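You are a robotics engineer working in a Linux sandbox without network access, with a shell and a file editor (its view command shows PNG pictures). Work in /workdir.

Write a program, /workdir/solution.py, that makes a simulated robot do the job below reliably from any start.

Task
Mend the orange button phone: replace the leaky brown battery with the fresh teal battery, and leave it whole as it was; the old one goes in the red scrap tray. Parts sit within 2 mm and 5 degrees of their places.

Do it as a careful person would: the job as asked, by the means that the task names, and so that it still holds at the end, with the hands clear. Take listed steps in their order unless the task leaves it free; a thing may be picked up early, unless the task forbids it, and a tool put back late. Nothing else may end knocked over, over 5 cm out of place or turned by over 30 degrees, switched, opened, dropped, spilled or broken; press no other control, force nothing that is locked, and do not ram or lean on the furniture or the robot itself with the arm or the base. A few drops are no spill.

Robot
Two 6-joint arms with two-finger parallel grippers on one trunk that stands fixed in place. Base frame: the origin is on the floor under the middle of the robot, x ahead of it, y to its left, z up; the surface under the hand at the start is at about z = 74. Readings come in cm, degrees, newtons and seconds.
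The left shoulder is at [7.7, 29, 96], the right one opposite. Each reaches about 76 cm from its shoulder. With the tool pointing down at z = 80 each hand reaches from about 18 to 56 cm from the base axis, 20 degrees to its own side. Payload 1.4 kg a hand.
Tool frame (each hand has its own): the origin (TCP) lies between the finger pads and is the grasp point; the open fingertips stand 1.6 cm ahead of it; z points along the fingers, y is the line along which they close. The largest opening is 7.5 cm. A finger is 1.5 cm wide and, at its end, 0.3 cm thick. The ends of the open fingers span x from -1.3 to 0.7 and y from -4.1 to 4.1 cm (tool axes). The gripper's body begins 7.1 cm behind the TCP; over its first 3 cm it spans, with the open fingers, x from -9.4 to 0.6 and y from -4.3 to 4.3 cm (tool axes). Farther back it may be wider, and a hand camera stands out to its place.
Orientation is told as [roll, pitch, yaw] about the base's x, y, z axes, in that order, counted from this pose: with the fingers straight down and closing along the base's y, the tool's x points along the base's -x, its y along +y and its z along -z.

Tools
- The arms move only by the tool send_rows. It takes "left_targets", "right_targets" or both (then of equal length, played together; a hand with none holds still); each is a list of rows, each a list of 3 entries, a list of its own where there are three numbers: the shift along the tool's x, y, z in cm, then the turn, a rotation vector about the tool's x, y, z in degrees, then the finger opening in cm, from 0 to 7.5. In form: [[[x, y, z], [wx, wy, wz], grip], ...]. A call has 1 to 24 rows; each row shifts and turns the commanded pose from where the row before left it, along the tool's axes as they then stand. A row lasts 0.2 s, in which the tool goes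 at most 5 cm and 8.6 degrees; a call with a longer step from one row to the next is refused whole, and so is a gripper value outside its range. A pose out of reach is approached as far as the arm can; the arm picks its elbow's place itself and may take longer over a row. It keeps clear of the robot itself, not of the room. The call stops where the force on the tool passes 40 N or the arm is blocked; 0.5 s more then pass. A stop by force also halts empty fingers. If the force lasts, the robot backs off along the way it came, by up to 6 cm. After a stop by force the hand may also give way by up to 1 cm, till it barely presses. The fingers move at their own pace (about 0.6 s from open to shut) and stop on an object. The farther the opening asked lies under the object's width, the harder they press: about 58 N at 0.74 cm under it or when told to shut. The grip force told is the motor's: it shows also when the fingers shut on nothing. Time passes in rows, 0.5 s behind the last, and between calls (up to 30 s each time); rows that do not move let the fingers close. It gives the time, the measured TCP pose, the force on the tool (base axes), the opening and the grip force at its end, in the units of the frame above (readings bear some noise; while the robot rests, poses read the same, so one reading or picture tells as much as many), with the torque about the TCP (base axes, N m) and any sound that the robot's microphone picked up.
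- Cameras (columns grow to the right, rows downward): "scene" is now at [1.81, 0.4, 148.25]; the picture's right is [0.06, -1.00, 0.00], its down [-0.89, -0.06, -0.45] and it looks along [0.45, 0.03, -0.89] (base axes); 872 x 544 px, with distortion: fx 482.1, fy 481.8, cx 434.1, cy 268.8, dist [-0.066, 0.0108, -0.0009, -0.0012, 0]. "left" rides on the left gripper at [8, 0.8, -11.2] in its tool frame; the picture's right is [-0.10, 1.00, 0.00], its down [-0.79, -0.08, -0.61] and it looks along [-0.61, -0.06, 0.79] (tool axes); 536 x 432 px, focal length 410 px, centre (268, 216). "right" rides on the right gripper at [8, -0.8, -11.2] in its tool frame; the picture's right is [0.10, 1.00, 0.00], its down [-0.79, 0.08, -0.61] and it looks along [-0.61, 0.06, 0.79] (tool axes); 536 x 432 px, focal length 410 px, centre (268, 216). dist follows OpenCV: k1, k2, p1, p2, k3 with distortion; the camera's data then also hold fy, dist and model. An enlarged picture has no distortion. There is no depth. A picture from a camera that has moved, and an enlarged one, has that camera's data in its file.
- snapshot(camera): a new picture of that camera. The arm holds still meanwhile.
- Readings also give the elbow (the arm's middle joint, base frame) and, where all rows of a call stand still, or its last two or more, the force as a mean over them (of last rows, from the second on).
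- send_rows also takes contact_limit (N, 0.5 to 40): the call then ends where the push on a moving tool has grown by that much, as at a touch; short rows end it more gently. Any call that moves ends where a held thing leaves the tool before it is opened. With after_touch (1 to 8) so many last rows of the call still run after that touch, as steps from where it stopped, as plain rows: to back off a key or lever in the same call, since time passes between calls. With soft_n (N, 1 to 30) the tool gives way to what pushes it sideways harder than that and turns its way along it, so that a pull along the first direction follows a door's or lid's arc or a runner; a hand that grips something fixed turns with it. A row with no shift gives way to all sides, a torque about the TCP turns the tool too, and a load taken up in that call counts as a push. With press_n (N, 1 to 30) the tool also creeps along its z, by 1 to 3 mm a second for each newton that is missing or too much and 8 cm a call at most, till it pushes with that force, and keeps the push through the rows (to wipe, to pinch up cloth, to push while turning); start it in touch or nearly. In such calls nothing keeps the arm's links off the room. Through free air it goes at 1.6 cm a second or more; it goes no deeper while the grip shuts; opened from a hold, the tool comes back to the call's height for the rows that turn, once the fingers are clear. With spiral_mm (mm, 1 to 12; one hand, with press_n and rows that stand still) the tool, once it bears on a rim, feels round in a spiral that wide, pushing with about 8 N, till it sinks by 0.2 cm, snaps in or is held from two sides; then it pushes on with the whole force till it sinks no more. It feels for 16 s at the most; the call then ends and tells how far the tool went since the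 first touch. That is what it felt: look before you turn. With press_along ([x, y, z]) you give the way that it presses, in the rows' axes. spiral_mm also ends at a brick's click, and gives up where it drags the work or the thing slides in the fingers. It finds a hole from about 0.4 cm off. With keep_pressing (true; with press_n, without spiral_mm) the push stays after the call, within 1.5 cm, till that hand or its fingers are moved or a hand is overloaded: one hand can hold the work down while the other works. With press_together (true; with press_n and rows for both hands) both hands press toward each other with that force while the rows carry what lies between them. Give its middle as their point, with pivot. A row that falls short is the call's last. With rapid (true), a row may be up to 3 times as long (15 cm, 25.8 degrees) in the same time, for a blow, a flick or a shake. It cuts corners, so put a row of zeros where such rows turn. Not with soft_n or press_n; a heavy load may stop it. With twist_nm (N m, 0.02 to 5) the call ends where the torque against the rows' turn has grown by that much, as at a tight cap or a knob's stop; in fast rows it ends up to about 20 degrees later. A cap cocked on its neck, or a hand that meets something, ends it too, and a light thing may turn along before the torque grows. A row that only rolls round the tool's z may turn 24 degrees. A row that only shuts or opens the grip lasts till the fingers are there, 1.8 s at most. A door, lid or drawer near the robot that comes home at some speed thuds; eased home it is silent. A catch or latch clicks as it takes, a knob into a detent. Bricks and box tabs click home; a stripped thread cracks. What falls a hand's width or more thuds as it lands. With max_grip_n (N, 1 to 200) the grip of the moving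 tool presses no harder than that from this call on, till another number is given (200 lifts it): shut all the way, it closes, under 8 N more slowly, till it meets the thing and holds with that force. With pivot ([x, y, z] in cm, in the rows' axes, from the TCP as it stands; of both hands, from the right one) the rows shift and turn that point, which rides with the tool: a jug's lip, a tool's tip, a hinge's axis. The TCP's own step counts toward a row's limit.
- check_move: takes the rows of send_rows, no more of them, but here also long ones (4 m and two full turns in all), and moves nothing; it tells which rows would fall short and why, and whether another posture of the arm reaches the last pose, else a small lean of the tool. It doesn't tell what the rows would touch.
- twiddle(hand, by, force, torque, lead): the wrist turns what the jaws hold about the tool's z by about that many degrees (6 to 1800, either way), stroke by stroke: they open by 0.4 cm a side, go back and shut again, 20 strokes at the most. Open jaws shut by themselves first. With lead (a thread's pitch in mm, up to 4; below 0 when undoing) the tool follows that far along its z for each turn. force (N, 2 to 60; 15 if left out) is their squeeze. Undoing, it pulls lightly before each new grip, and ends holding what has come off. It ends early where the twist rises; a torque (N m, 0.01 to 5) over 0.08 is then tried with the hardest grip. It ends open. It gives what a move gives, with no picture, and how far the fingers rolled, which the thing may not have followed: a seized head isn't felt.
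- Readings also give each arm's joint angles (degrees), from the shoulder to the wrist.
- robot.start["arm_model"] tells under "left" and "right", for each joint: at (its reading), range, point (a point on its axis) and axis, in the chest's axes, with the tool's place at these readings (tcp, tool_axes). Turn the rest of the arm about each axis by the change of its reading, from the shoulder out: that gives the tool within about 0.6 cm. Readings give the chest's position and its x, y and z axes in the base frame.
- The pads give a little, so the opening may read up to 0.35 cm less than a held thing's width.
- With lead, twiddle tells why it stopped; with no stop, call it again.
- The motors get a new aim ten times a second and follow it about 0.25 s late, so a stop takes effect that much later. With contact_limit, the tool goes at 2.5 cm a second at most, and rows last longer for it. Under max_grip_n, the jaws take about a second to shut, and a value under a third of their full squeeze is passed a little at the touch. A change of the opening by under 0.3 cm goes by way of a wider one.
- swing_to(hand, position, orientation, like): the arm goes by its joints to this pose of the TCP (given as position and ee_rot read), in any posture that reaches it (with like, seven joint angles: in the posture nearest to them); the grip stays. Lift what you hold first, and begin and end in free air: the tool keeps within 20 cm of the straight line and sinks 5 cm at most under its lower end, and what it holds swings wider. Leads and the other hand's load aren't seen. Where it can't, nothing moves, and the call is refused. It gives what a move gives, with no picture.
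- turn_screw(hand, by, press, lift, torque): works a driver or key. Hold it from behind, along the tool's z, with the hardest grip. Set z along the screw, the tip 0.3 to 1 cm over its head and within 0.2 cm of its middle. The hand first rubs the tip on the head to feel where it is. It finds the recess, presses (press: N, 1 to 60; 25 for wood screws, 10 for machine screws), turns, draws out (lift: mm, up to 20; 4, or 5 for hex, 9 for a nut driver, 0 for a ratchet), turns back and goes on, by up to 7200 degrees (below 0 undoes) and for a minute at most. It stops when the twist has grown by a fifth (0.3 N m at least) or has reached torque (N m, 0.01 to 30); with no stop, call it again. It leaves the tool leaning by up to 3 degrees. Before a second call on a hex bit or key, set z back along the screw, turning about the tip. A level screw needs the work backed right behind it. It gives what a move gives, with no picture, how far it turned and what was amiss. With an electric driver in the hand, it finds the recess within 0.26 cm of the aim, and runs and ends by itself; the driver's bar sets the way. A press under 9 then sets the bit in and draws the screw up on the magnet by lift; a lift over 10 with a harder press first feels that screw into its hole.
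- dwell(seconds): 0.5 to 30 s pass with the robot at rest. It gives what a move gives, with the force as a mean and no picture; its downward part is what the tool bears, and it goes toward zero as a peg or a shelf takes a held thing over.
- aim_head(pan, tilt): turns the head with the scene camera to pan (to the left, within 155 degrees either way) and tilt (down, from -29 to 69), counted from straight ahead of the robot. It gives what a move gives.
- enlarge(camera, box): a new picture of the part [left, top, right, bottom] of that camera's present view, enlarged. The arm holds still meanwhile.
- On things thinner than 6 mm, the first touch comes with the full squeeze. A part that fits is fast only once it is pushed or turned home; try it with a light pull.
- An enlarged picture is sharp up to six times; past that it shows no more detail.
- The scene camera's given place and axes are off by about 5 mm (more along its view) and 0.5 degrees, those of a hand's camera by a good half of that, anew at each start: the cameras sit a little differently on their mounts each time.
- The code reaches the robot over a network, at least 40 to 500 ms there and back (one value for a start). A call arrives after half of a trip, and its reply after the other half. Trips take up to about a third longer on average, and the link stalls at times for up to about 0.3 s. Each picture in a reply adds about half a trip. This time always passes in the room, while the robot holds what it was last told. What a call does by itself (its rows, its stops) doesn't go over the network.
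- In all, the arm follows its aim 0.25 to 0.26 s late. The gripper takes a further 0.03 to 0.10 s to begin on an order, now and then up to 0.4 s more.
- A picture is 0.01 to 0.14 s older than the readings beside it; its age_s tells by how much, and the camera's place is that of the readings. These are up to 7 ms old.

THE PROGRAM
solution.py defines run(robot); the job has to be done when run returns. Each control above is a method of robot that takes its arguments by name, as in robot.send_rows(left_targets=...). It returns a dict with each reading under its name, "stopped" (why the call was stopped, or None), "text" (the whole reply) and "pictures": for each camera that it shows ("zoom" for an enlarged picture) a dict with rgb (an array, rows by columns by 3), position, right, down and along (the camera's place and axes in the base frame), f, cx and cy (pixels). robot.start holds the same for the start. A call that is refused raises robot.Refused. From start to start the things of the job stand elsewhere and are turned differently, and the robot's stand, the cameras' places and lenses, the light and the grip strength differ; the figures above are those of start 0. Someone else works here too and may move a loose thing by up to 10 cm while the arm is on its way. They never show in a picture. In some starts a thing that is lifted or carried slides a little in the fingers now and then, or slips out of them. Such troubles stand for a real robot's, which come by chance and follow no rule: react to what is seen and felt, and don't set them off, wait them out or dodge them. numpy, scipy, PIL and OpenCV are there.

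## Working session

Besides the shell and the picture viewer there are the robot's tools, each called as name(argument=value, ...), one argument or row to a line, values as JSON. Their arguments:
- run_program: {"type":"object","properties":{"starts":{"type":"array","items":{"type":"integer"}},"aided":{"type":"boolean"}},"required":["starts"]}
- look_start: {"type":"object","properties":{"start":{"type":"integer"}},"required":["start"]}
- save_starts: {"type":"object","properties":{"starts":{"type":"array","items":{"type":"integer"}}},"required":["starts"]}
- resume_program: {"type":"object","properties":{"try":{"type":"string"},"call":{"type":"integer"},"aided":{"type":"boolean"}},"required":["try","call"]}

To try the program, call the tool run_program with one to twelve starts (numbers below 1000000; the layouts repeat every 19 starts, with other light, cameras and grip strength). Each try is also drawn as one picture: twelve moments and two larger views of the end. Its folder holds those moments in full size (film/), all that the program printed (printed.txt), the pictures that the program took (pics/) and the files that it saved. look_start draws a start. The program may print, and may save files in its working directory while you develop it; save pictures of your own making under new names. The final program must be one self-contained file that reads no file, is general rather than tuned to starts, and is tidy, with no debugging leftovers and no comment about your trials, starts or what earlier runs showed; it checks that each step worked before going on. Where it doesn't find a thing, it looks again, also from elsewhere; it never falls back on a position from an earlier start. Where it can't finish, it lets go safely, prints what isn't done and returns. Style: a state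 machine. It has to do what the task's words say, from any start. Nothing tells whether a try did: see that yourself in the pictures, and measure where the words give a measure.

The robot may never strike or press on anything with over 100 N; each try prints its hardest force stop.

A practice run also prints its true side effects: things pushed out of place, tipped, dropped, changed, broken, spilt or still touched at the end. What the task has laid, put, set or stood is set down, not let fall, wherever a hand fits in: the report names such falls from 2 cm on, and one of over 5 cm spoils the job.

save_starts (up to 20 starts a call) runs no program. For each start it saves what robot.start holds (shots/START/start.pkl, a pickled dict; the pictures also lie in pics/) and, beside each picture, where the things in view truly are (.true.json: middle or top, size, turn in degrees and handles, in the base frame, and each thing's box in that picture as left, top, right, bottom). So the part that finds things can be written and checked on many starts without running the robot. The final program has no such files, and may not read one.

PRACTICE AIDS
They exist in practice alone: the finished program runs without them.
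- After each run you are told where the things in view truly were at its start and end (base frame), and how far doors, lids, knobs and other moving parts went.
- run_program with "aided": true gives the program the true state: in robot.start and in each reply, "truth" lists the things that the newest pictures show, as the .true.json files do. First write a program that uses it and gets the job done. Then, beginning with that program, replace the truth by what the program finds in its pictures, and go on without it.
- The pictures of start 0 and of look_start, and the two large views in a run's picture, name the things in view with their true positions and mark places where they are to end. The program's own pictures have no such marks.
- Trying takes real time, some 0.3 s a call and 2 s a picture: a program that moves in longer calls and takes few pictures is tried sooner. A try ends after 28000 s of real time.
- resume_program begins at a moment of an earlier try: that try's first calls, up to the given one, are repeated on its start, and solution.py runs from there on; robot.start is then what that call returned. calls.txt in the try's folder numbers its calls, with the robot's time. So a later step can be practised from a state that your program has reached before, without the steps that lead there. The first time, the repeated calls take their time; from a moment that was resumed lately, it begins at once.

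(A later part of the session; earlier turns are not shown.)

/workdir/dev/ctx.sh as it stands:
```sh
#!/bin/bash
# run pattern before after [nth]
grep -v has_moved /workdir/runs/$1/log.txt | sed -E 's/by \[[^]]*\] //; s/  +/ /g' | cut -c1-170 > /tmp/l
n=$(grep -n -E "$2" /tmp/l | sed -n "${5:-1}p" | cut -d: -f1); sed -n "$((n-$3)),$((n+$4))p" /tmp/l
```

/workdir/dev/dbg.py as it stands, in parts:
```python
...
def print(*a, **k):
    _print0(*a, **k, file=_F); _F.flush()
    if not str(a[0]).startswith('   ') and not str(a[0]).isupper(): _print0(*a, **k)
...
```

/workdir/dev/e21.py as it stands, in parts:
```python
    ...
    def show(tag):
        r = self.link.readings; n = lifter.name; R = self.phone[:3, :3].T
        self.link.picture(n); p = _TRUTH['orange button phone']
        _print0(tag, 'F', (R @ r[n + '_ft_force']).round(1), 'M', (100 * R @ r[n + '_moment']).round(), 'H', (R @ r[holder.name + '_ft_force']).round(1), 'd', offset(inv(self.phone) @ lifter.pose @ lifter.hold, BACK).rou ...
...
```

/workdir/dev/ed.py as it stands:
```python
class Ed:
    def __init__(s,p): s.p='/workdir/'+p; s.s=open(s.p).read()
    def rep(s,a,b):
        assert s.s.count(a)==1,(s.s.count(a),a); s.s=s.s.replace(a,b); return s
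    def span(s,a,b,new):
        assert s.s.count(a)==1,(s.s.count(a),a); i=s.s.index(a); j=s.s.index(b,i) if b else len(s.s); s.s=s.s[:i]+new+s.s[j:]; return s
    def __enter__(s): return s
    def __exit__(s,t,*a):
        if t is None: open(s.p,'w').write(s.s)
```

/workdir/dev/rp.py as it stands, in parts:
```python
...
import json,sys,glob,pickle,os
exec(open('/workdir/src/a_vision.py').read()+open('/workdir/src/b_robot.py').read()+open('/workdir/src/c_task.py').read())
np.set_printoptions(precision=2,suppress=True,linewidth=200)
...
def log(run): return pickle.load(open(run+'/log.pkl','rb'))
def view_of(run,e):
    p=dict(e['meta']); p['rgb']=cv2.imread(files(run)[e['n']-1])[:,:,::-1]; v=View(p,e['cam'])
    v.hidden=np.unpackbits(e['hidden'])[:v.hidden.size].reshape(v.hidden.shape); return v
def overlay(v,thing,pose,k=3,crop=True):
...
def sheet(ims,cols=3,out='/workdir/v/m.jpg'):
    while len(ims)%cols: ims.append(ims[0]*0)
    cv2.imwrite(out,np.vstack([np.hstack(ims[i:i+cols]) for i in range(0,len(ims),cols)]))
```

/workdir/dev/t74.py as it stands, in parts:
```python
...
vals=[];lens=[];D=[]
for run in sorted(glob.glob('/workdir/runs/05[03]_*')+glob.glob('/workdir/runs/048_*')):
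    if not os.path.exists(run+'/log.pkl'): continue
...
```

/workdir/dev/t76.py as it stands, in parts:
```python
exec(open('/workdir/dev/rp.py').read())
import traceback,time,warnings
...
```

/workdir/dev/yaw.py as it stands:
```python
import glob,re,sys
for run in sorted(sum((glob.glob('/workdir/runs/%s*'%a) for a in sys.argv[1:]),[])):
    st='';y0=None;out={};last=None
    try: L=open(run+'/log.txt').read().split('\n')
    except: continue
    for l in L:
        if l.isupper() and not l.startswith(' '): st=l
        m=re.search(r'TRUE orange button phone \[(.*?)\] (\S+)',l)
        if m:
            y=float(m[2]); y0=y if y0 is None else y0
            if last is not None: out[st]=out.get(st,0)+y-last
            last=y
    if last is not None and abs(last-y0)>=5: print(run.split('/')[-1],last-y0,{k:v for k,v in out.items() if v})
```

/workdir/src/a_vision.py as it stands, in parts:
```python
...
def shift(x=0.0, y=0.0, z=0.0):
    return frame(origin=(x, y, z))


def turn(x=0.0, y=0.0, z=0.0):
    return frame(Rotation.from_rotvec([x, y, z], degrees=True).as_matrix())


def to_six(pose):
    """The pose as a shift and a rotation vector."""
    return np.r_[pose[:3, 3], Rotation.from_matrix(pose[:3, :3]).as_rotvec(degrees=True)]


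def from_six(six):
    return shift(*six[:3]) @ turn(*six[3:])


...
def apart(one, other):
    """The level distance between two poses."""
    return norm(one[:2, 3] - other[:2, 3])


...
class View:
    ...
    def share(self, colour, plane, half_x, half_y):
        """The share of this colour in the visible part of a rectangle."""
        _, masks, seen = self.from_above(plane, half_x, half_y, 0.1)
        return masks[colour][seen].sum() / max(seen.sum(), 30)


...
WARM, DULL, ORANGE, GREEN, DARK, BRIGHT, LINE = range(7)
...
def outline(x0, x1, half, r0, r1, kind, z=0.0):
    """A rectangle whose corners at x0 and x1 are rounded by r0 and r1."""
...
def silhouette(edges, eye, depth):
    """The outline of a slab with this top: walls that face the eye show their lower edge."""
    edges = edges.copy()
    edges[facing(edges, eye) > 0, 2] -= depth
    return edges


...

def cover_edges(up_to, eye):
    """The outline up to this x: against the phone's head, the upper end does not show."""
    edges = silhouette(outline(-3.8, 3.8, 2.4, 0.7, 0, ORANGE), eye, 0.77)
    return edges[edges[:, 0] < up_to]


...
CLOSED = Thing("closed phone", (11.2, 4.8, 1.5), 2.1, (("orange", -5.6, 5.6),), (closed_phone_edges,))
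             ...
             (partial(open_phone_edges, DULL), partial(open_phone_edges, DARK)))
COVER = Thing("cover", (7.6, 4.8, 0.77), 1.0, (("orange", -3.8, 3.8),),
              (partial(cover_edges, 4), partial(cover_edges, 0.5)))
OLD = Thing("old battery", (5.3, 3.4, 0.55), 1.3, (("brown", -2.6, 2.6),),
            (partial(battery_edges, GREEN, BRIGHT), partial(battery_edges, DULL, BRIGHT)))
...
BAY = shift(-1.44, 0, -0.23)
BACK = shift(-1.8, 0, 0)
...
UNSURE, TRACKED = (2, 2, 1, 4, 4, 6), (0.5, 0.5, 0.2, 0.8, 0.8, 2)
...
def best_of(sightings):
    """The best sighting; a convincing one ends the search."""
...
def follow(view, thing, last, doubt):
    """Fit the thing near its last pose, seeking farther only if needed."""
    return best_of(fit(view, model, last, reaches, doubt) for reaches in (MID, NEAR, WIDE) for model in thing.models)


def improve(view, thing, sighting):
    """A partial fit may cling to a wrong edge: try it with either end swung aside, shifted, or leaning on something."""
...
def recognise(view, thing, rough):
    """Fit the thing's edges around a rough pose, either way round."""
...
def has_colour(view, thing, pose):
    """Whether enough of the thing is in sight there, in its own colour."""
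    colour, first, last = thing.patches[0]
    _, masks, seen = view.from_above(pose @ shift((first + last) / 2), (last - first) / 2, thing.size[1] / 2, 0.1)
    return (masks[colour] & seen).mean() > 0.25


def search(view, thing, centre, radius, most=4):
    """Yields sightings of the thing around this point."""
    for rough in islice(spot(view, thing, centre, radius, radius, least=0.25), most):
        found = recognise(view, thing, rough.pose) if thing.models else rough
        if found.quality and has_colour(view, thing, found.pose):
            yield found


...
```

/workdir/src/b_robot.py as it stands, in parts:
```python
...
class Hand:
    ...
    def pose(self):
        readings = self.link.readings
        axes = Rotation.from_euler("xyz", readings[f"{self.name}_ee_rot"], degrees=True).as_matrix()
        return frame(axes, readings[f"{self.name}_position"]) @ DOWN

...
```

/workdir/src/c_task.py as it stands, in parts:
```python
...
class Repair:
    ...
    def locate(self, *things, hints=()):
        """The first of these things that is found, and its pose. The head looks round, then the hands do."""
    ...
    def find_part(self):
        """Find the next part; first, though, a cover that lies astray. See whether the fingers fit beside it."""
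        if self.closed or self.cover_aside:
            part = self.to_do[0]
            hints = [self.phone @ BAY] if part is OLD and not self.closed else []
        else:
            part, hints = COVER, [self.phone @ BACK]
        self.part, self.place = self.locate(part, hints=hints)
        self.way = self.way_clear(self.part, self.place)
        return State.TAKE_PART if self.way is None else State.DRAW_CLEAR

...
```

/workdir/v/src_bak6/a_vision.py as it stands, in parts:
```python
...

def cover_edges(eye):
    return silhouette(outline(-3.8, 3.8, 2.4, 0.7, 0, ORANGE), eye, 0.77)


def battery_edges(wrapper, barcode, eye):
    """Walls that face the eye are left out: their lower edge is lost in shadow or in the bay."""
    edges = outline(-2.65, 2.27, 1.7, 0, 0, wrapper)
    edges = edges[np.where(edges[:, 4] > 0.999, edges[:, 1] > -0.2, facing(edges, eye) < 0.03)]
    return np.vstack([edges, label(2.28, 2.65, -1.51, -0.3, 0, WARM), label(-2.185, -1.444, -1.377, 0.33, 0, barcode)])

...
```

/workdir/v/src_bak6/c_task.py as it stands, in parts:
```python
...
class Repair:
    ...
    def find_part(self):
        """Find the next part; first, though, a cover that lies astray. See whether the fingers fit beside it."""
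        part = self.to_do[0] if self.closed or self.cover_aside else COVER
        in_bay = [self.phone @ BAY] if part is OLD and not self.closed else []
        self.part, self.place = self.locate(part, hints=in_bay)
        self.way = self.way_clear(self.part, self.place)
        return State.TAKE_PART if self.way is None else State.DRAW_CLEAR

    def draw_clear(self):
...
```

```bash
cd /workdir; python3 dev/sum.py 054 | cut -c1-400; python3 dev/yaw.py 054; grep -n -E "^[A-Z_]+$|trouble|TRUE orange button|FALL" runs/054_start203/log.txt | sed -E 's/  +/ /g; s/ 0 \[74.6, 76.1\]//; s/TRUE orange button phone//' | tr '\n' '|' | cut -c1-2500; echo; dev/ctx.sh 054_start198 "does not see the open" 14 1
```

```text
054_start186 L15: LIFT5(pop) aside2[!the cover left the fingers] REC take2 aside take4 SCRAP take2 FRESH5 take6 COVER2[!the cover left the fingers] REC take2 aside take2 COVER5 FAST1(snap) I | F12 ph1.1
054_start194 L4: LIFT6(pop) aside2[!the cover left the fingers] REC take3 aside take5 SCRAP take2 FRESH5 take6 COVER2[!the cover left the fingers] REC take4 aside take4 COVER4 FAST4(snap) I | F11 ph1.1
054_start198 L8: LIFT6(pop) aside[!the left hand does not see the open phone] REC take3 aside take4 SCRAP take3 FRESH4 take3 COVER2[!the cover left the fingers] REC take4 aside take2 COVER4 FAST2(snap) I | F14 ph0.2
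054_start199 L9: LIFT5(pop) aside2[!the cover left the fingers] REC take2 aside take2 SCRAP take4 FRESH4 take3 COVER2[!the cover left the fingers] REC take3 aside take4 COVER5 FAST4(snap) I | F12 ph0.9
054_start200 L10: LIFT[!the closed phone has moved] REC LIFT4(pop) aside2[!the cover left the fingers] REC take3 aside[!the cover left the fingers] REC take2 aside take4 SCRAP take2 FRESH4 take4 COVER2[!the cover left the fingers] REC take2 aside take2 COVER4 FAST2(snap) I | F12 ph1.3
054_start201 L11: LIFT6(pop) aside2[!the cover left the fingers] REC take3 aside take5 SCRAP take3 FRESH4 take2 COVER2[!the cover left the fingers] REC take4 aside take3 COVER4 FAST2(snap) I | F12 ph1.4
054_start202 L12: LIFT5(pop) aside[!the right hand does not see the open phone] REC take4 aside take4 SCRAP take6 FRESH4 take3 COVER2[!the cover left the fingers] REC take4 aside take1[!the cover has moved] REC take4 COVER4 FAST4(snap) I | F13 ph0.9
054_start203 L13: LIFT5(pop) aside2[!the cover left the fingers] REC take6 aside take2 SCRAP take4 FRESH4 take2 COVER[!the right hand does not see the open phone] REC aside take1[!the cover has moved] REC take1{REACH}[!the left hand does not see the cover] REC s{REACH}{REACH}{REACH} take1[!the left hand does not see the cover] REC take4 aside[!there is no free place for the cover] REC take[!the le
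054_start204 L14: LIFT5(pop) aside2[!the cover left the fingers] REC take4 aside take3 SCRAP take2 FRESH5 take3 COVER2[!the cover left the fingers] REC take4 aside take3 COVER4 FAST2(snap) I | F12 ph0.9
054_start206 L16: LIFT5(pop) aside[!the left hand does not see the open phone] REC take2 aside take4 SCRAP take4 FRESH4 take12 COVER2[!the cover left the fingers] REC take4 aside take7 COVER4 FAST4(snap) I | F13 ph0.4
054_start207 L17: LIFT5(pop) aside[!the left hand does not see the open phone] REC take2 aside take2 SCRAP take4 FRESH5 take4 COVER2[!the cover left the fingers] REC take3 aside take2 COVER4 FAST1(snap) I | F13 ph0.3
054_start208 L18: LIFT8(pop) aside2 take2 SCRAP take5 FRESH3 take2 COVER2[!the cover left the fingers] REC take2 aside take3 COVER4 FAST2(snap) I | F12 ph0.9
054_start206 -7.0 {'LIFT_COVER': -4.0, 'SEAT_FRESH': -4.0, 'TAKE_PART': 1.0}
1:  [43.5, 9.7, 75.3] 14.0|6:PREPARE|11:SURVEY|16:LIFT_COVER|50:  [43.5, 9.6, 75.3] 14.0|52:  [43.5, 9.5, 75.3] 14.0|62:  [43.4, 9.5, 75.3] 14.0|64:  [43.3, 9.7, 75.3] 14.0|72:PUT_ASIDE|86: FALL cover 0.25|88:  [43.3, 9.6, 75.3] 14.0|91: trouble: the cover left the fingers|92:RECOVER|94:SURVEY|129:FIND_PART|138:TAKE_PART|170:PUT_ASIDE|205:SURVEY|216:FIND_PART|219:TAKE_PART|235:SCRAP_OLD|237:  [43.2, 9.6, 75.3] 14.0|269:SURVEY|280:FIND_PART|283:TAKE_PART|310:SEAT_FRESH|336:  [43.3, 9.7, 75.3] 14.0|343:  [43.3, 9.6, 75.3] 14.0|350:  [43.6, 8.5, 75.3] 15.0|353:  [43.5, 8.7, 75.3] 14.0|358:SURVEY|369:FIND_PART|374:TAKE_PART|398:SEAT_COVER|413: trouble: the right hand does not see the open phone|414:RECOVER|415:PUT_ASIDE|446:SURVEY|457:FIND_PART|462:TAKE_PART|481: trouble: the cover has moved|482:RECOVER|484:SURVEY|495:FIND_PART|503:TAKE_PART|521: trouble: the left hand does not see the cover|522:RECOVER|524:SURVEY|538:FIND_PART|547:TAKE_PART|570: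 trouble: the left hand does not see the cover|571:RECOVER|573:SURVEY|584:FIND_PART|593:TAKE_PART|623:  [43.5, 8.6, 75.3] 14.0|626:PUT_ASIDE|628:  [43.2, 8.8, 76.9] 14.0 1 [76.1, 77.7]|631:  [43.5, 8.6, 77.5] 14.0 0 [76.8, 78.3]|635:  [38.2, 19.2, 77.6] 16.0 1 [76.7, 78.4]|637:  [38.2, 19.2, 77.7] 16.0 1 [76.8, 78.5]|640:  [38.2, 19.2, 77.6] 16.0 1 [76.8, 78.5]|644:  [38.1, 19.3, 78.0] 16.0 1 [77.1, 78.9]|648:  [43.8, 20.0, 77.3] 16.0 7 [75.9, 78.8]|655:  [43.9, 20.1, 77.2] 16.0 6 [75.8, 78.6]|659:  [38.3, 26.1, 77.3] 16.0 7 [75.8, 78.7]|665:  [38.1, 26.1, 77.1] 16.0 7 [75.6, 78.6]|669:  [51.2, 21.5, 77.4] 16.0 7 [75.9, 78.8]|674: trouble: there is no free place for the cover|675:RECOVER|677:  [51.2, 21.5, 77.0] 16.0 7 [75.5, 78.4]|680:  [51.2, 21.5, 76.5] 16.0 7 [75.1, 78.0]|683:  [51.2, 21.5, 76.0] 16.0 7 [74.6, 77.4]|686:  [51.1, 21.5, 75.4] 16.0 7 [74.0, 76.8]|689:  [51.1, 21.5, 75.3] 16.0 6 [74.0, 76.7]|692:  [51.2, 21.5, 75.1] 16.0 4 [74.0, 76.2]|695:  [51.2, 21.5, 74.8] 16.0 2 [74.0, 75.6]|704:  [51.2, 21.5, 74.7] 16.0 0 [74.0, 75.5]|708:SURVEY|718:FIND_PART|726:TAKE_PART|733: trouble: the left hand does not see the cover|734:RECOVER|735:SURVEY|745:FIND_PART|753:TAKE_PART|760: trouble: the left hand does not see the cover|761:RECOVER|762:SURVEY|772:FIND_PART|780:TAKE_PART|787: trouble: the left hand does not see the cover|788:RECOVER|789:SURVEY|799:FIND_PART|807:TAKE_PART|814: trouble: the left hand does not see the cover|815:RECOVER|816:SURVEY|826:FIND_PART|834:TAKE_PART|841: trouble: the left hand does not see

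 R t60 move<go<park n6 -> [32.56, -24.16, 81.63] [37.6, 18.0, 1.4] F [0.0, 0.7, -1.1] w 0.02 
 R t62 move<go<park n7 -> [23.96, -34.21, 96.97] [0.1, 0.2, -19.5] F [-0.4, 0.5, -0.7] w 0.02 
PUT_ASIDE
 L t62 move<go<carry n1 -> [31.19, -13.73, 80.14] [-3.7, -29.9, -35.0] F [-0.9, 2.5, -0.1] w 4.71 
 TRUE orange battery cover [31.2, -12.4, 78.0] -38.0 1 [77.6, 78.4]
 TRUE leaky brown battery [29.8, -15.6, 75.6] -38.0 0 [75.3, 75.8]
 #16 follow cover q1.00 [ 30.86 -13.55 79.2 -3.67 -0.81 -36.97] look<carry<carry
 L t64 move<go<carry n3 -> [29.58, -16.93, 80.3] [-3.5, -29.9, -34.7] F [-1.2, 3.8, 0.5] w 4.71 
 TRUE orange battery cover [29.8, -15.5, 78.2] -38.0 0 [77.8, 78.6]
 #17 follow cover q0.98 [ 29.27 -16.76 79.35 -3.72 -0.8 -36.48] look<carry<carry
 #18 follow cover q0.99 [ 29.27 -16.76 79.35 -3.79 -0.8 -36.47] look<track<carry
 #18 follow open phone q0.60 [ 30.5 -17.9 76.89 -3.64 -0.99 -36.86] track<carry<put_aside
 #18 follow open phone q0.42 [ 30.42 -17.85 76.88 -3.62 -0.98 -36.95] seek<track<carry
 #18 spot open phone []
 trouble: the left hand does not see the open phone
RECOVER
```

```bash
cd /workdir && sed -n 457,628p runs/054_start203/log.txt | grep -v "has_moved\|leaflet\|scrap tray" | sed -E 's/by \[[^]]*\] //; s/  +/ /g' | cut -c1-150 | grep -v "^ [LR] t" | head -120
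```

```text
FIND_PART
 #101 spot cover [(0.97, array([ 32.5 , -13.75, 15. ])), (0.73, array([ 63. , -22.75, -5. ])), (0.57, array([ 64. , -0.25, -15. ])), (0.52, array([ 67
 #102 share dark 0.00
 #102 share dark 0.00
 #102 recognise cover q1.00 [ 33.06 -13.89 74.02 0.17 -0.14 14.43] find<locate<find_part
TAKE_PART
 #103 follow open phone q1.00 [43.15 9.7 76.74 2.33 -0.04 15.66] seek<hover<take_part
 #104 follow open phone q1.00 [43.15 9.7 76.74 2.35 -0.05 15.66] track<check_battery<take_part
 #104 follow fresh battery q1.00 [41.7 9.36 76.53 2.42 0.07 15.51] check_battery<take_part<step
 ERR [-0.04 0.06 0.03 0.08 0.11 -0.16] check_battery<take_part<step
 #105 follow cover q1.00 [ 32.48 -12.67 75.09 1.68 -0.29 16.21] seek<hover<take_part
 TRUE orange battery cover [38.7, -14.2, 74.4] 10.0 0 [74.0, 74.7]
 #106 follow cover q0.00 [200. 0. 0. 0. 0. 0.] track<align<straddle
 #106 follow cover q0.12 [ 31.45 -12.97 74.68 3. 0.36 14.15] seek<track<align
 #106 spot cover [(0.63, array([ 38.48, -13.17, 15. ])), (0.25, array([39.23, -3.42, 30. ]))]
 #106 share dark 0.00
 #106 share dark 0.00
 #106 recognise cover q1.00 [ 38.75 -13.18 75.03 1.93 -0.45 12.19] search<best_of<seek
 trouble: the cover has moved
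RECOVER
SURVEY
 #108 spot closed phone [(0.78, array([ 63.75, -22.75, -10. ])), (0.68, array([ 37.25, -14.25, 10. ])), (0.62, array([ 64.5, -1.5, -30. ]))]
 #109 recognise closed phone q0.48 [ 37.2 -14.86 74.34 5.08 4.27 -168.44] find<locate<find_phone
 #109 spot closed phone [(0.68, array([ 37.25, -14.25, 10. ])), (0.3, array([ 42. , -13.5, 10. ]))]
 #109 recognise closed phone q0.48 [ 37.2 -14.86 74.34 5.08 4.27 -168.44] search<best_of<find
 #108 spot open phone [(0.84, array([43.5 , 8.25, 15. ]))]
 #110 recognise open phone q1.00 [44. 8.34 75.61 -0.01 0.33 13.79] find<locate<find_phone
FIND_PART
 #111 spot cover [(0.98, array([ 38.75, -14.25, 10. ])), (0.74, array([ 63. , -22.75, -5. ])), (0.56, array([ 64. , -0.25, -15. ])), (0.52, array([ 67
 #112 share dark 0.36
 #112 recognise cover q0.00 [200. 0. 0. 0. 0. 0.] find<locate<find_part
 #112 spot cover [(0.41, array([48.97, 9.61, 15. ]))]
 #112 share dark 0.00
 #112 share dark 0.00
 #112 recognise cover q0.75 [48.8 9.52 75.55 -0.09 -0.26 13.8 ] search<best_of<find
TAKE_PART
 #113 follow cover q0.67 [48.3 10.03 76.02 -0. 0.14 11.95] seek<hover<take_part
 #113 spot cover [(0.42, array([45.44, 9.7 , 5. ])), (0.31, array([61.19, 0.95, 65. ]))]
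 #113 share dark 0.00
 #113 share dark 0.83
 #113 recognise cover q0.00 [200. 0. 0. 0. 0. 0.] search<best_of<seek
 #113 share dark 0.00
 #113 share dark 0.00
 #113 recognise cover q0.68 [ 61.98 0.46 76.33 -0.59 0.83 -127.82] search<best_of<seek
 #114 follow cover q0.16 [48.52 10.28 76.02 10.75 11.56 11.54] track<align<straddle
 #114 follow cover q0.57 [48.66 10.56 75.29 11.18 10.14 11.44] seek<track<align
 #114 spot cover [(0.39, array([44.36, 9.87, 5. ]))]
 #114 share dark 0.00
 #114 share dark 0.85
 #114 recognise cover q0.00 [200. 0. 0. 0. 0. 0.] search<best_of<seek
 trouble: the left hand does not see the cover
RECOVER
SURVEY
 #116 spot closed phone [(0.78, array([ 63.75, -22.75, -10. ])), (0.68, array([ 37.25, -14.25, 10. ])), (0.62, array([ 64.5, -1.5, -30. ]))]
 #117 recognise closed phone q0.48 [ 37.19 -14.86 74.35 5.03 4.28 -168.46] find<locate<find_phone
 #117 spot closed phone [(0.68, array([ 37.25, -14.25, 10. ])), (0.3, array([ 42. , -13.5, 10. ]))]
 #117 recognise closed phone q0.48 [ 37.19 -14.86 74.35 5.03 4.28 -168.46] search<best_of<find
 #116 spot open phone [(0.85, array([43.5 , 8.25, 15. ]))]
 #118 recognise open phone q1.00 [44. 8.34 75.61 0.01 0.34 13.79] find<locate<find_phone
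FIND_PART
 #119 spot cover [(0.98, array([ 38.75, -14.25, 10. ])), (0.73, array([ 63. , -22.75, -5. ])), (0.56, array([ 64. , -0.25, -15. ])), (0.52, array([ 67
 #120 share dark 0.00
 #120 share dark 0.53
 #120 recognise cover q0.00 [200. 0. 0. 0. 0. 0.] find<locate<find_part
 #120 spot cover [(0.41, array([48.97, 9.61, 15. ]))]
 #120 share dark 0.00
 #120 share dark 0.00
 #120 recognise cover q0.75 [48.8 9.52 75.55 -0.1 -0.26 13.79] search<best_of<find
TAKE_PART
 #121 follow cover q0.72 [48.63 10.16 76.03 -0.03 0.27 12.05] seek<hover<take_part
 #121 spot cover [(0.42, array([45.19, 9.7 , 5. ])), (0.3, array([60.94, 0.95, 65. ])), (0.25, array([56.44, 19.45, 25. ]))]
 #121 share dark 0.00
 #121 share dark 0.81
 #121 recognise cover q0.00 [200. 0. 0. 0. 0. 0.] search<best_of<seek
 #121 share dark 0.00
 #121 share dark 0.00
 #121 recognise cover q0.71 [61.25 0.96 76.38 10.74 6.83 55.16] search<best_of<seek
 #121 no colour cover
 #121 share dark 0.00
 #121 share dark 0.00
 #121 recognise cover q0.10 [55.45 18.03 75.95 0.01 -0.1 25.25] search<best_of<seek
 #121 no colour cover
 #122 follow cover q0.34 [ 49.27 10.12 75.94 -12.93 8.44 11.88] track<align<straddle
 #122 follow cover q0.59 [ 49.68 10.04 75.03 -10.09 7.53 9.62] seek<track<align
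 #122 spot cover [(0.37, array([45.1 , 9.52, 5. ]))]
 #122 share dark 0.00
 #122 share dark 0.79
 #122 recognise cover q0.00 [200. 0. 0. 0. 0. 0.] search<best_of<seek
 trouble: the left hand does not see the cover
RECOVER
SURVEY
 #124 spot closed phone [(0.78, array([ 63.75, -22.75, -10. ])), (0.68, array([ 37.25, -14.25, 10. ])), (0.62, array([ 64.5, -1.5, -30. ]))]
 #125 recognise closed phone q0.48 [ 37.2 -14.86 74.33 5.08 4.21 -168.46] find<locate<find_phone
 #125 spot closed phone [(0.68, array([ 37.25, -14.25, 10. ])), (0.3, array([ 42. , -13.5, 10. ]))]
 #125 recognise closed phone q0.48 [ 37.2 -14.86 74.33 5.08 4.21 -168.46] search<best_of<find
 #124 spot open phone [(0.85, array([43.5 , 8.25, 15. ]))]
 #126 recognise open phone q1.00 [44. 8.34 75.61 -0. 0.34 13.79] find<locate<find_phone
FIND_PART
 #127 spot cover [(0.98, array([ 38.75, -14.25, 10. ])), (0.73, array([ 63. , -22.75, -5. ])), (0.57, array([ 64. , -0.25, -15. ])), (0.52, array([ 67
 #128 share dark 0.00
 #128 share dark 0.90
 #128 recognise cover q0.00 [200. 0. 0. 0. 0. 0.] find<locate<find_part
 #128 spot cover [(0.41, array([48.97, 9.61, 15. ]))]
 #128 share dark 0.00
 #128 share dark 0.00
 #128 recognise cover q0.75 [48.8 9.52 75.55 -0.09 -0.26 13.8 ] search<best_of<find
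TAKE_PART
 #129 follow cover q0.82 [48.69 10.08 76. -0.06 0.16 12.01] seek<hover<take_part
 #129 spot cover [(0.42, array([45.19, 9.45, 10. ])), (0.28, array([61.19, 0.95, 65. ]))]
 #129 share dark 0.00
 #129 share dark 0.85
 #129 recognise cover q0.00 [200. 0. 0. 0. 0. 0.] search<best_of<seek
 #129 share dark 0.00
 #129 share dark 0.00
 #129 recognise cover q0.72 [ 61.55 0.5 76.68 -16.52 5.1 47.52] search<best_of<seek
 #129 no colour cover
 #130 follow cover q0.70 [48.78 10.1 75.98 0. 0.17 12.13] track<align<straddle
 ERR [ 0.26 -0.34 0.34 -0.12 -0.27 -0.05] align<straddle<take_part
 #131 follow cover q0.74 [48.43 9.95 75.96 0.17 0.2 11.92] track<align<straddle
 ERR [ 0.33 0.12 -0.1 0.1 0.42 0.24] align<straddle<take_part
```

```bash
cd /workdir && python3 - <<'E'
import sys; sys.path.insert(0,'dev')
from ed import Ed
with Ed('src/a_vision.py') as e:
    e.rep('''def cover_edges(up_to, eye):
    """The outline up to this x: against the phone's head, the upper end does not show."""
    edges = silhouette(outline(-3.8, 3.8, 2.4, 0.7, 0, ORANGE), eye, 0.77)
    return edges[edges[:, 0] < up_to]
''','''def cover_edges(eye):
    return silhouette(outline(-3.8, 3.8, 2.4, 0.7, 0, ORANGE), eye, 0.77)


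def cover_on_phone_edges(eye):
    """Against the phone's head, the cover's upper end does not show."""
    edges = cover_edges(eye)
    return edges[edges[:, 4] < 0.999]
''')
    e.rep('''(("orange", -3.8, 3.8),),
              (partial(cover_edges, 4), partial(cover_edges, 0.5)))''','''(("orange", -3.8, 3.8),), (cover_edges, cover_on_phone_edges))''')
with Ed('src/c_task.py') as e:
    e.rep('''        if self.closed or self.cover_aside:
            part = self.to_do[0]
            hints = [self.phone @ BAY] if part is OLD and not self.closed else []
        else:
            part, hints = COVER, [self.phone @ BACK]
        self.part, self.place = self.locate(part, hints=hints)
''','''        part = self.to_do[0] if self.closed or self.cover_aside else COVER
        hints = [self.phone @ BAY] if part is OLD and not self.closed else []
        if part is COVER and self.overview.share("orange", self.phone @ BACK, 3, 2) > 0.5:
            hints = [self.phone @ BACK]
        self.part, self.place = self.locate(part, hints=hints)
''')
E
cat > dev/t77.py <<'E'
# every head / hand view with a phone in it: what does a search for the cover give around the phone?
exec(open('/workdir/dev/rp.py').read())
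import time
rng=np.random.default_rng(int(sys.argv[1])); out=[]; t0=time.time()
E=[]
for run in sorted(glob.glob('/workdir/runs/05[04]_*')+glob.glob('/workdir/runs/048_*')):
    E+=[(run,e) for e in log(run) if e['thing'] in('open phone','closed phone') and e['q']>0.9 and (e['kind']=='recognise' or e['doubt']==UNSURE)]
for i in rng.permutation(len(E)):
    if time.time()-t0>420: break
    run,e=E[i]; v=view_of(run,e); T=e['truth']
    c=T.get('orange battery cover'); p=T.get('orange button phone'); d=np.hypot(*np.subtract(c[0],p[0])[:2])
    head=e['kind']=='recognise'
    if e['thing']=='open phone' and d>8:
        ss=[recognise(v,COVER,e['pose']@shift(x)) for x in (1.8,5)]+list(search(v,COVER,e['pose'][:3,3],6,2))
        ss=[s for s in ss if apart(s.pose,e['pose'])<8 and has_colour(v,COVER,s.pose)]
        out.append(('open',head,max([s.quality for s in ss] or [0]),run[-12:],e['n']))
    elif e['thing']=='closed phone':
        g=e['pose']@BACK@from_six(rng.normal(size=6)*([.15,.15,.2,0,0,1] if head else [.9,.9,.4,1,1,2.5]))
        s=best_of(chain([recognise(v,COVER,g) if head else improve(v,COVER,follow(v,COVER,g,UNSURE))],search(v,COVER,g[:3,3],8 if head else 14,1 if head else 4)))
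        out.append(('closed',head,s.quality,to_six(inv(e['pose']@BACK)@s.pose),run[-12:],e['n']))
for h in (True,False):
    o=sorted([x for x in out if x[0]=='open' and x[1]==h],key=lambda x:-x[2]); print('open, head',h,len(o),[(round(float(x[2]),2),*x[3:]) for x in o[:5]])
    o=[x for x in out if x[0]=='closed' and x[1]==h]; bad=[x for x in o if x[2]<.8 or norm(x[3][:2])>.4 or abs(x[3][5])>3]
    print('closed, head',h,len(o),'bad',len(bad)); [print('   ',round(float(x[2]),2),*x[3:]) for x in bad[:8]]
E
python3 dev/t77.py 1 > /tmp/o1 & python3 dev/t77.py 2 >/tmp/o2; wait; cat /tmp/o1 /tmp/o2
```

```text
open, head True 20 [(0.81, '048_start149', 69), (0.78, '050_start159', 60), (0.6, '054_start208', 64), (0.58, '050_start159', 37), (0.57, '054_start206', 122)]
closed, head True 9 bad 5
    0.0 [-161.72   -6.31  -72.41    1.85    6.22  173.06] 054_start200 6
    0.96 [ 0.81 -0.54 -1.56  4.34 -1.93  0.72] 050_start166 5
    0.0 [-134.48  -75.51  -78.69    0.97    0.96 -153.87] 054_start201 27
    0.0 [168.63  -6.48 -64.09  -1.92  -3.85  -2.21] 054_start199 7
    0.96 [ 0.41 -0.03 -0.1   0.57  0.49 -0.12] 050_start170 5
open, head False 7 [(0.9, '050_start167', 40), (0.81, '054_start186', 52), (0.81, '48_start2041', 39), (0.0, '048_start140', 75), (0.0, '050_start163', 65)]
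closed, head False 6 bad 2
    0.0 [163.9   -1.28 -76.72   2.22   0.    -8.53] 054_start200 10
    0.65 [  0.73  -1.34   1.42 -31.15 -10.89   5.7 ] 048_start140 6
open, head True 19 [(0.81, '048_start149', 69), (0.63, '054_start186', 101), (0.63, '054_start186', 70), (0.62, '050_start173', 39), (0.62, '054_start201', 108)]
closed, head True 12 bad 2
    0.0 [155.69  42.96 -77.49   4.02   0.93   6.6 ] 054_start208 7
    0.96 [ 0.44  0.13 -0.49 -1.02  0.69  0.2 ] 048_start150 83
open, head False 7 [(0.51, '054_start199', 107), (0.51, '050_start170', 39), (0.51, '054_start204', 53), (0.0, '054_start186', 73), (0.0, '48_start2044', 40)]
closed, head False 7 bad 3
    1.0 [-0.66 -0.15 -0.19 -1.26  0.82 -0.7 ] 050_start164 6
    0.93 [ 0.62 -0.39  0.36 -1.57  0.42  0.48] 054_start201 6
    0.94 [ 0.85  0.    0.01 -0.09 -0.4   0.03] 048_start150 7
```

```bash
cd /workdir && cat > dev/t78.py <<'E'
exec(open('/workdir/dev/rp.py').read())
ims=[]
bl=bears_lens
def bears_lens(v,p): return False
for r,n in (('054_start200',6),('054_start199',7),('054_start208',7),('054_start200',10)):
    run='/workdir/runs/'+r; e=[e for e in log(run) if e['n']==n and e['q']>.9][0]; v=view_of(run,e)
    s=recognise(v,COVER,e['pose']@BACK); print(r,n,e['thing'],round(e['q'],2),to_six(e['pose']),'->',round(s.quality,2),to_six(inv(e['pose']@BACK)@s.pose),[v.share('dark',s.pose@shift(x),.5,.5) for x in (2.5,-2.5)])
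    ims.append(overlay(v,COVER,s.pose))
for r,n in (('048_start149',69),('050_start159',60),('050_start167',40),('054_start186',52)):
    run='/workdir/runs/'+r; e=[e for e in log(run) if e['n']==n and e['q']>.9 and e['thing']=='open phone'][0]; v=view_of(run,e)
    ss=[recognise(v,COVER,e['pose']@shift(x)) for x in (1.8,5)]+list(search(v,COVER,e['pose'][:3,3],6,2))
    ss=[s for s in ss if apart(s.pose,e['pose'])<8 and has_colour(v,COVER,s.pose) and not bl(v,s.pose)]; s=max(ss,key=lambda s:s.quality)
    print(r,n,s.quality,to_six(inv(e['pose'])@s.pose),v.share('orange',s.pose,3.5,2.1)); ims.append(overlay(v,COVER,s.pose))
sheet(ims,4)
E
python3 dev/t78.py
```

```text
054_start200 6 closed phone 1.0 [  39.66  -20.24   76.83   -1.85   -6.22 -173.06] -> 1.0 [ 0.06 -0.06  0.05 -0.22  0.57  0.77] [np.float64(0.0), np.float64(0.76)]
054_start199 7 closed phone 0.92 [37.77 -2.18 75.24  1.95  3.79  2.19] -> 1.0 [  3.6   -0.     0.     0.16  -0.09 180.  ] [np.float64(0.0), np.float64(0.76)]
054_start208 7 closed phone 0.96 [ 41.25 -19.5   77.14  -4.02  -0.93  -6.6 ] -> 1.0 [ 0.01  0.    0.   -0.   -0.31  0.08] [np.float64(0.0), np.float64(0.0)]
054_start200 10 closed phone 0.99 [ 39.28 -19.8   77.07  -2.22  -0.     8.53] -> 0.97 [ 0.04  0.01  0.02 -0.09  0.14  0.2 ] [np.float64(0.0), np.float64(0.0)]
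048_start149 69 0.8142857142857143 [   1.87   -0.     -0.1    -1.04    2.02 -179.22] 0.4163265306122449
050_start159 60 0.7790697674418605 [   3.75    0.     -0.23  -43.23    0.42 -174.66] 0.8738095238095238
050_start167 40 0.8987341772151899 [  3.66   0.36   2.1    1.19  -6.03 -91.23] 0.375
054_start186 52 0.813953488372093 [  6.94   1.73  -3.72  -4.64  17.13 -82.9 ] 0.801768264308981
```

View /workdir/v/m.jpg

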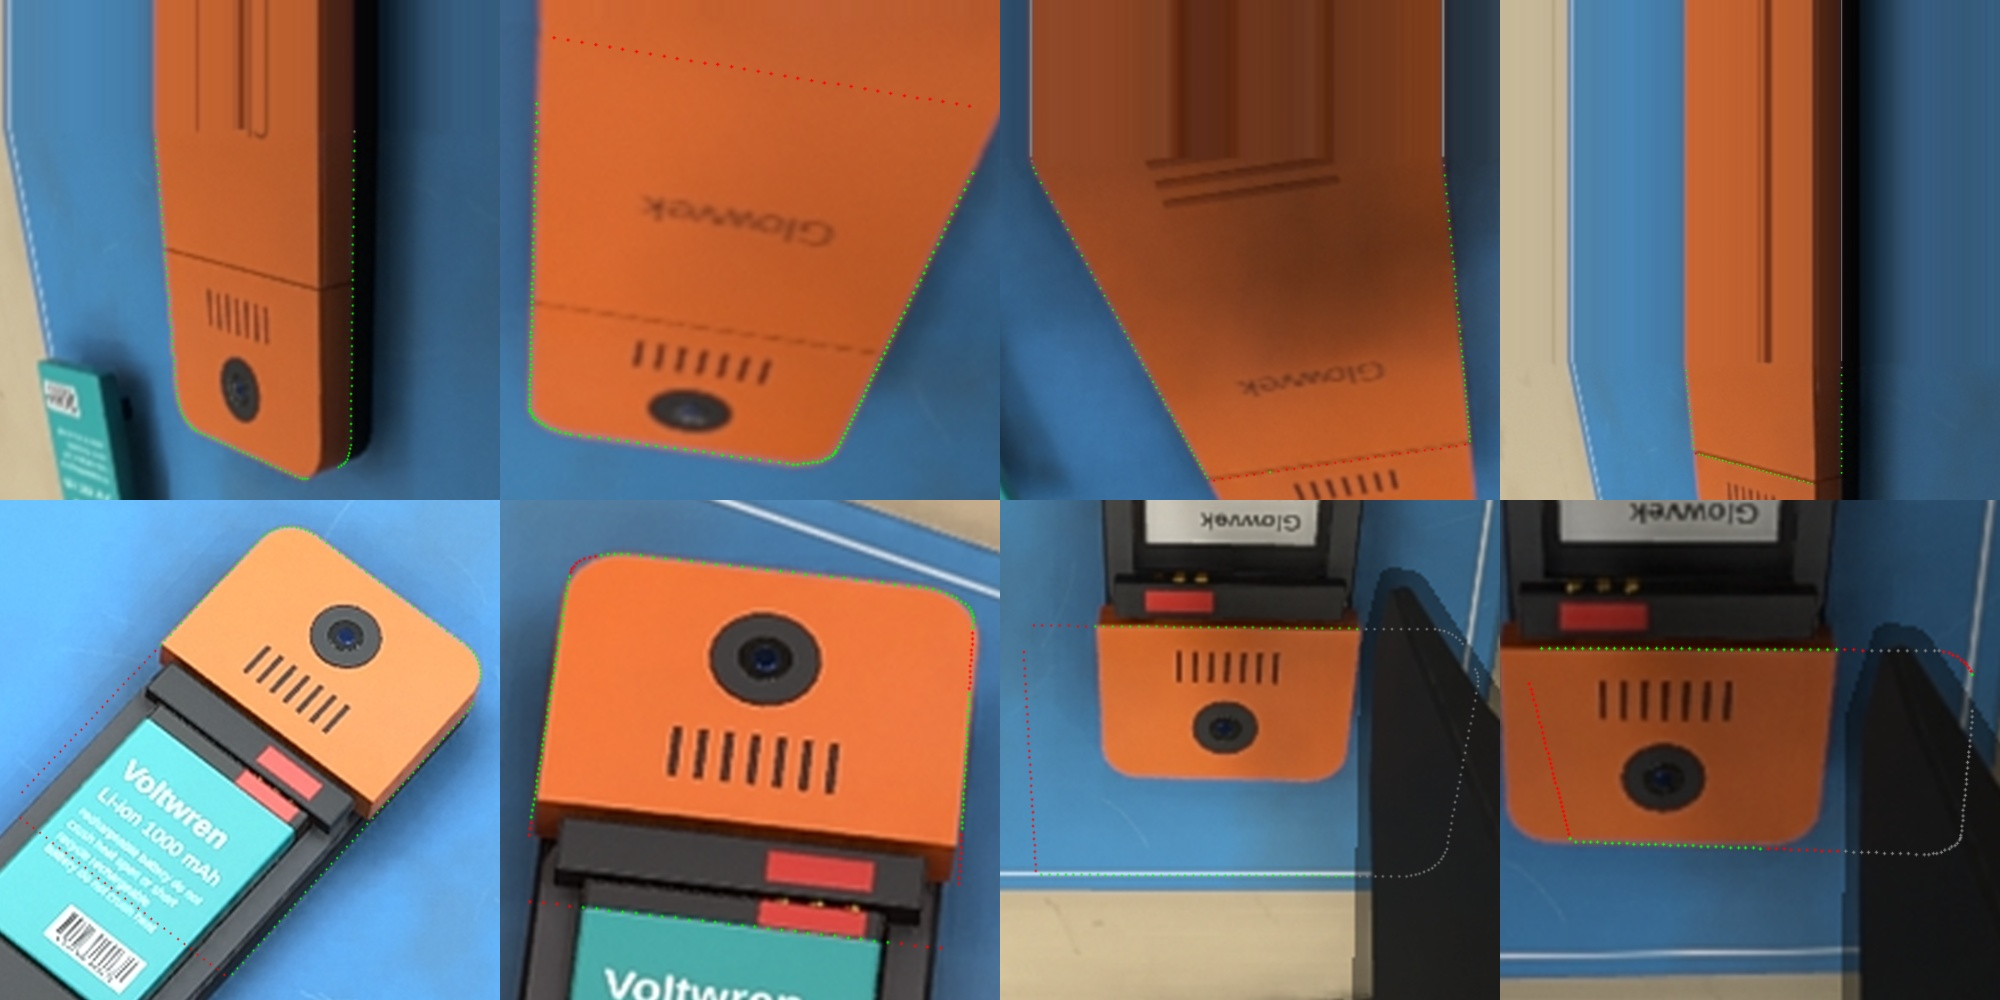

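```bash
cd /workdir && cat > dev/t79.py <<'E'
exec(open('/workdir/dev/rp.py').read())
M1=COVER._replace(models=(cover_edges,)); M2=COVER._replace(models=(cover_on_phone_edges,))
for run in sorted(glob.glob('/workdir/runs/05[34]_*')):
    L=log(run); seen=set()
    for i,e in enumerate(L):
        T=e['truth']; c=T.get('orange battery cover'); p=T.get('orange button phone')
        if e['thing']!='cover' or e['kind']!='follow' or e['doubt']!=UNSURE or e['q']<.6: continue
        rel=inv(shift(*p[0])@turn(z=p[1]))@shift(*c[0]); off=rel[:3,3]-[-1.8,0,.4]
        if norm(off[:2])>1.6 or (tuple(c[0])) in seen: continue
        seen.add(tuple(c[0])); v=view_of(run,e)
        q=[improve(v,t,follow(v,t,e['pose']@g,UNSURE)).quality for t,g in ((M1,np.eye(4)),(M2,np.eye(4)),(CLOSED,inv(BACK)))]
        hc=[x['q'] for x in L[:i] if x['thing']=='closed phone' and x['kind']=='recognise'][-1]
        print(run[-12:],e['n'],off.round(1),'tilt',c[2],'| hand m1 %.2f open-ended %.2f closed %.2f'%tuple(q),'| head closed %.2f'%hc)
E
python3 dev/t79.py
```

```text
053_start186 85 [-1.1 -0.   0.2] tilt 0 | hand m1 1.00 open-ended 1.00 closed 0.55 | head closed 0.30
053_start186 109 [-0.8  0.2  0. ] tilt 3 | hand m1 0.97 open-ended 0.97 closed 0.57 | head closed 0.34
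053_start186 170 [-0.1  0.   0.1] tilt 0 | hand m1 1.00 open-ended 1.00 closed 1.00 | head closed 0.89
053_start186 182 [-0.  -0.   0.1] tilt 0 | hand m1 0.89 open-ended 1.00 closed 0.98 | head closed 0.95
053_start186 192 [-0. -0.  0.] tilt 0 | hand m1 0.92 open-ended 1.00 closed 0.98 | head closed 0.98
053_start186 203 [-0. -0.  0.] tilt 0 | hand m1 0.92 open-ended 1.00 closed 0.99 | head closed 0.98
053_start186 218 [0.  0.1 0. ] tilt 0 | hand m1 0.93 open-ended 1.00 closed 0.97 | head closed 0.98
053_start186 229 [0.  0.1 0. ] tilt 0 | hand m1 0.94 open-ended 1.00 closed 0.99 | head closed 0.98
053_start186 242 [-0.  -0.1  0. ] tilt 0 | hand m1 0.94 open-ended 1.00 closed 0.97 | head closed 0.98
053_start186 266 [0.  0.1 0. ] tilt 0 | hand m1 0.92 open-ended 1.00 closed 0.99 | head closed 0.99
053_start187 88 [-0.2 -0.5  0.2] tilt 10 | hand m1 0.86 open-ended 0.98 closed 0.56 | head closed 0.53
053_start187 129 [-0.5  0.6  0.2] tilt 10 | hand m1 0.99 open-ended 1.00 closed 0.56 | head closed 0.05
053_start188 104 [-0.8 -0.8  0.2] tilt 11 | hand m1 1.00 open-ended 1.00 closed 0.61 | head closed 0.45
053_start188 132 [-1.1 -0.6  0.2] tilt 10 | hand m1 0.99 open-ended 1.00 closed 0.53 | head closed 0.54
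053_start189 120 [-0.9  0.   0.1] tilt 2 | hand m1 0.96 open-ended 0.95 closed 0.58 | head closed 0.00
053_start190 86 [ 0.3 -1.5  0.5] tilt 10 | hand m1 0.95 open-ended 0.99 closed 0.52 | head closed 0.08
053_start190 123 [-0.3  0.9  0.1] tilt 11 | hand m1 0.88 open-ended 0.94 closed 0.51 | head closed 0.71
053_start191 79 [-0.5  0.6  0.2] tilt 9 | hand m1 0.98 open-ended 0.99 closed 0.57 | head closed 0.72
053_start192 113 [-0.2 -0.4  0.2] tilt 9 | hand m1 0.84 open-ended 0.99 closed 0.61 | head closed 0.20
053_start195 115 [-0.4 -0.8  0.2] tilt 10 | hand m1 0.97 open-ended 0.98 closed 0.57 | head closed 0.72
053_start196 127 [-1.4  0.3  0. ] tilt 3 | hand m1 1.00 open-ended 1.00 closed 0.54 | head closed 0.77
054_start186 23 [-0.4 -0.1  0. ] tilt 0 | hand m1 0.98 open-ended 0.99 closed 0.84 | head closed 0.90
054_start186 91 [-0.4 -0.1  0.1] tilt 3 | hand m1 0.97 open-ended 0.94 closed 0.89 | head closed 0.85
054_start194 24 [-0.6 -0.2  0.2] tilt 5 | hand m1 0.98 open-ended 0.98 closed 0.49 | head closed 0.82
054_start194 104 [-0.6  0.4  0.2] tilt 10 | hand m1 0.95 open-ended 0.94 closed 0.62 | head closed 0.68
054_start198 24 [ 0.6 -0.1  0.7] tilt 1 | hand m1 0.78 open-ended 0.95 closed 0.57 | head closed 0.77
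054_start198 90 [0.1 0.1 0.1] tilt 0 | hand m1 0.80 open-ended 0.95 closed 0.88 | head closed 0.88
054_start199 23 [-0.  -0.   0.1] tilt 0 | hand m1 0.80 open-ended 0.98 closed 0.88 | head closed 0.88
054_start199 93 [-0.6 -0.2  0.2] tilt 5 | hand m1 0.92 open-ended 0.94 closed 0.51 | head closed 0.89
054_start200 26 [-0.   0.1  0.1] tilt 0 | hand m1 0.76 open-ended 0.94 closed 0.87 | head closed 0.99
054_start200 103 [ 0.1 -0.1  0.1] tilt 0 | hand m1 0.78 open-ended 0.96 closed 0.87 | head closed 0.89
054_start201 30 [-0.8 -0.1  0.1] tilt 3 | hand m1 0.99 open-ended 0.96 closed 0.67 | head closed 0.98
054_start201 96 [-0.2 -0.1  0.1] tilt 0 | hand m1 0.96 open-ended 0.96 closed 0.98 | head closed 0.96
054_start202 32 [1.  0.5 0.6] tilt 8 | hand m1 0.95 open-ended 0.99 closed 0.58 | head closed 0.04
054_start204 23 [-0.2  0.1  0.1] tilt 1 | hand m1 0.99 open-ended 1.00 closed 0.92 | head closed 0.81
054_start204 89 [-0.4 -0.1  0.1] tilt 3 | hand m1 0.95 open-ended 0.94 closed 0.89 | head closed 0.85
054_start206 110 [-0.8 -0.1  0.1] tilt 3 | hand m1 1.00 open-ended 0.98 closed 0.83 | head closed 0.70
054_start207 23 [ 0.3 -0.1  0.6] tilt 1 | hand m1 0.91 open-ended 1.00 closed 0.78 | head closed 0.71
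054_start207 95 [-0.7 -0.3  0.2] tilt 5 | hand m1 0.96 open-ended 1.00 closed 0.59 | head closed 0.89
054_start208 86 [-0.4 -0.4  0.2] tilt 9 | hand m1 0.91 open-ended 0.94 closed 0.55 | head closed 0.51
```

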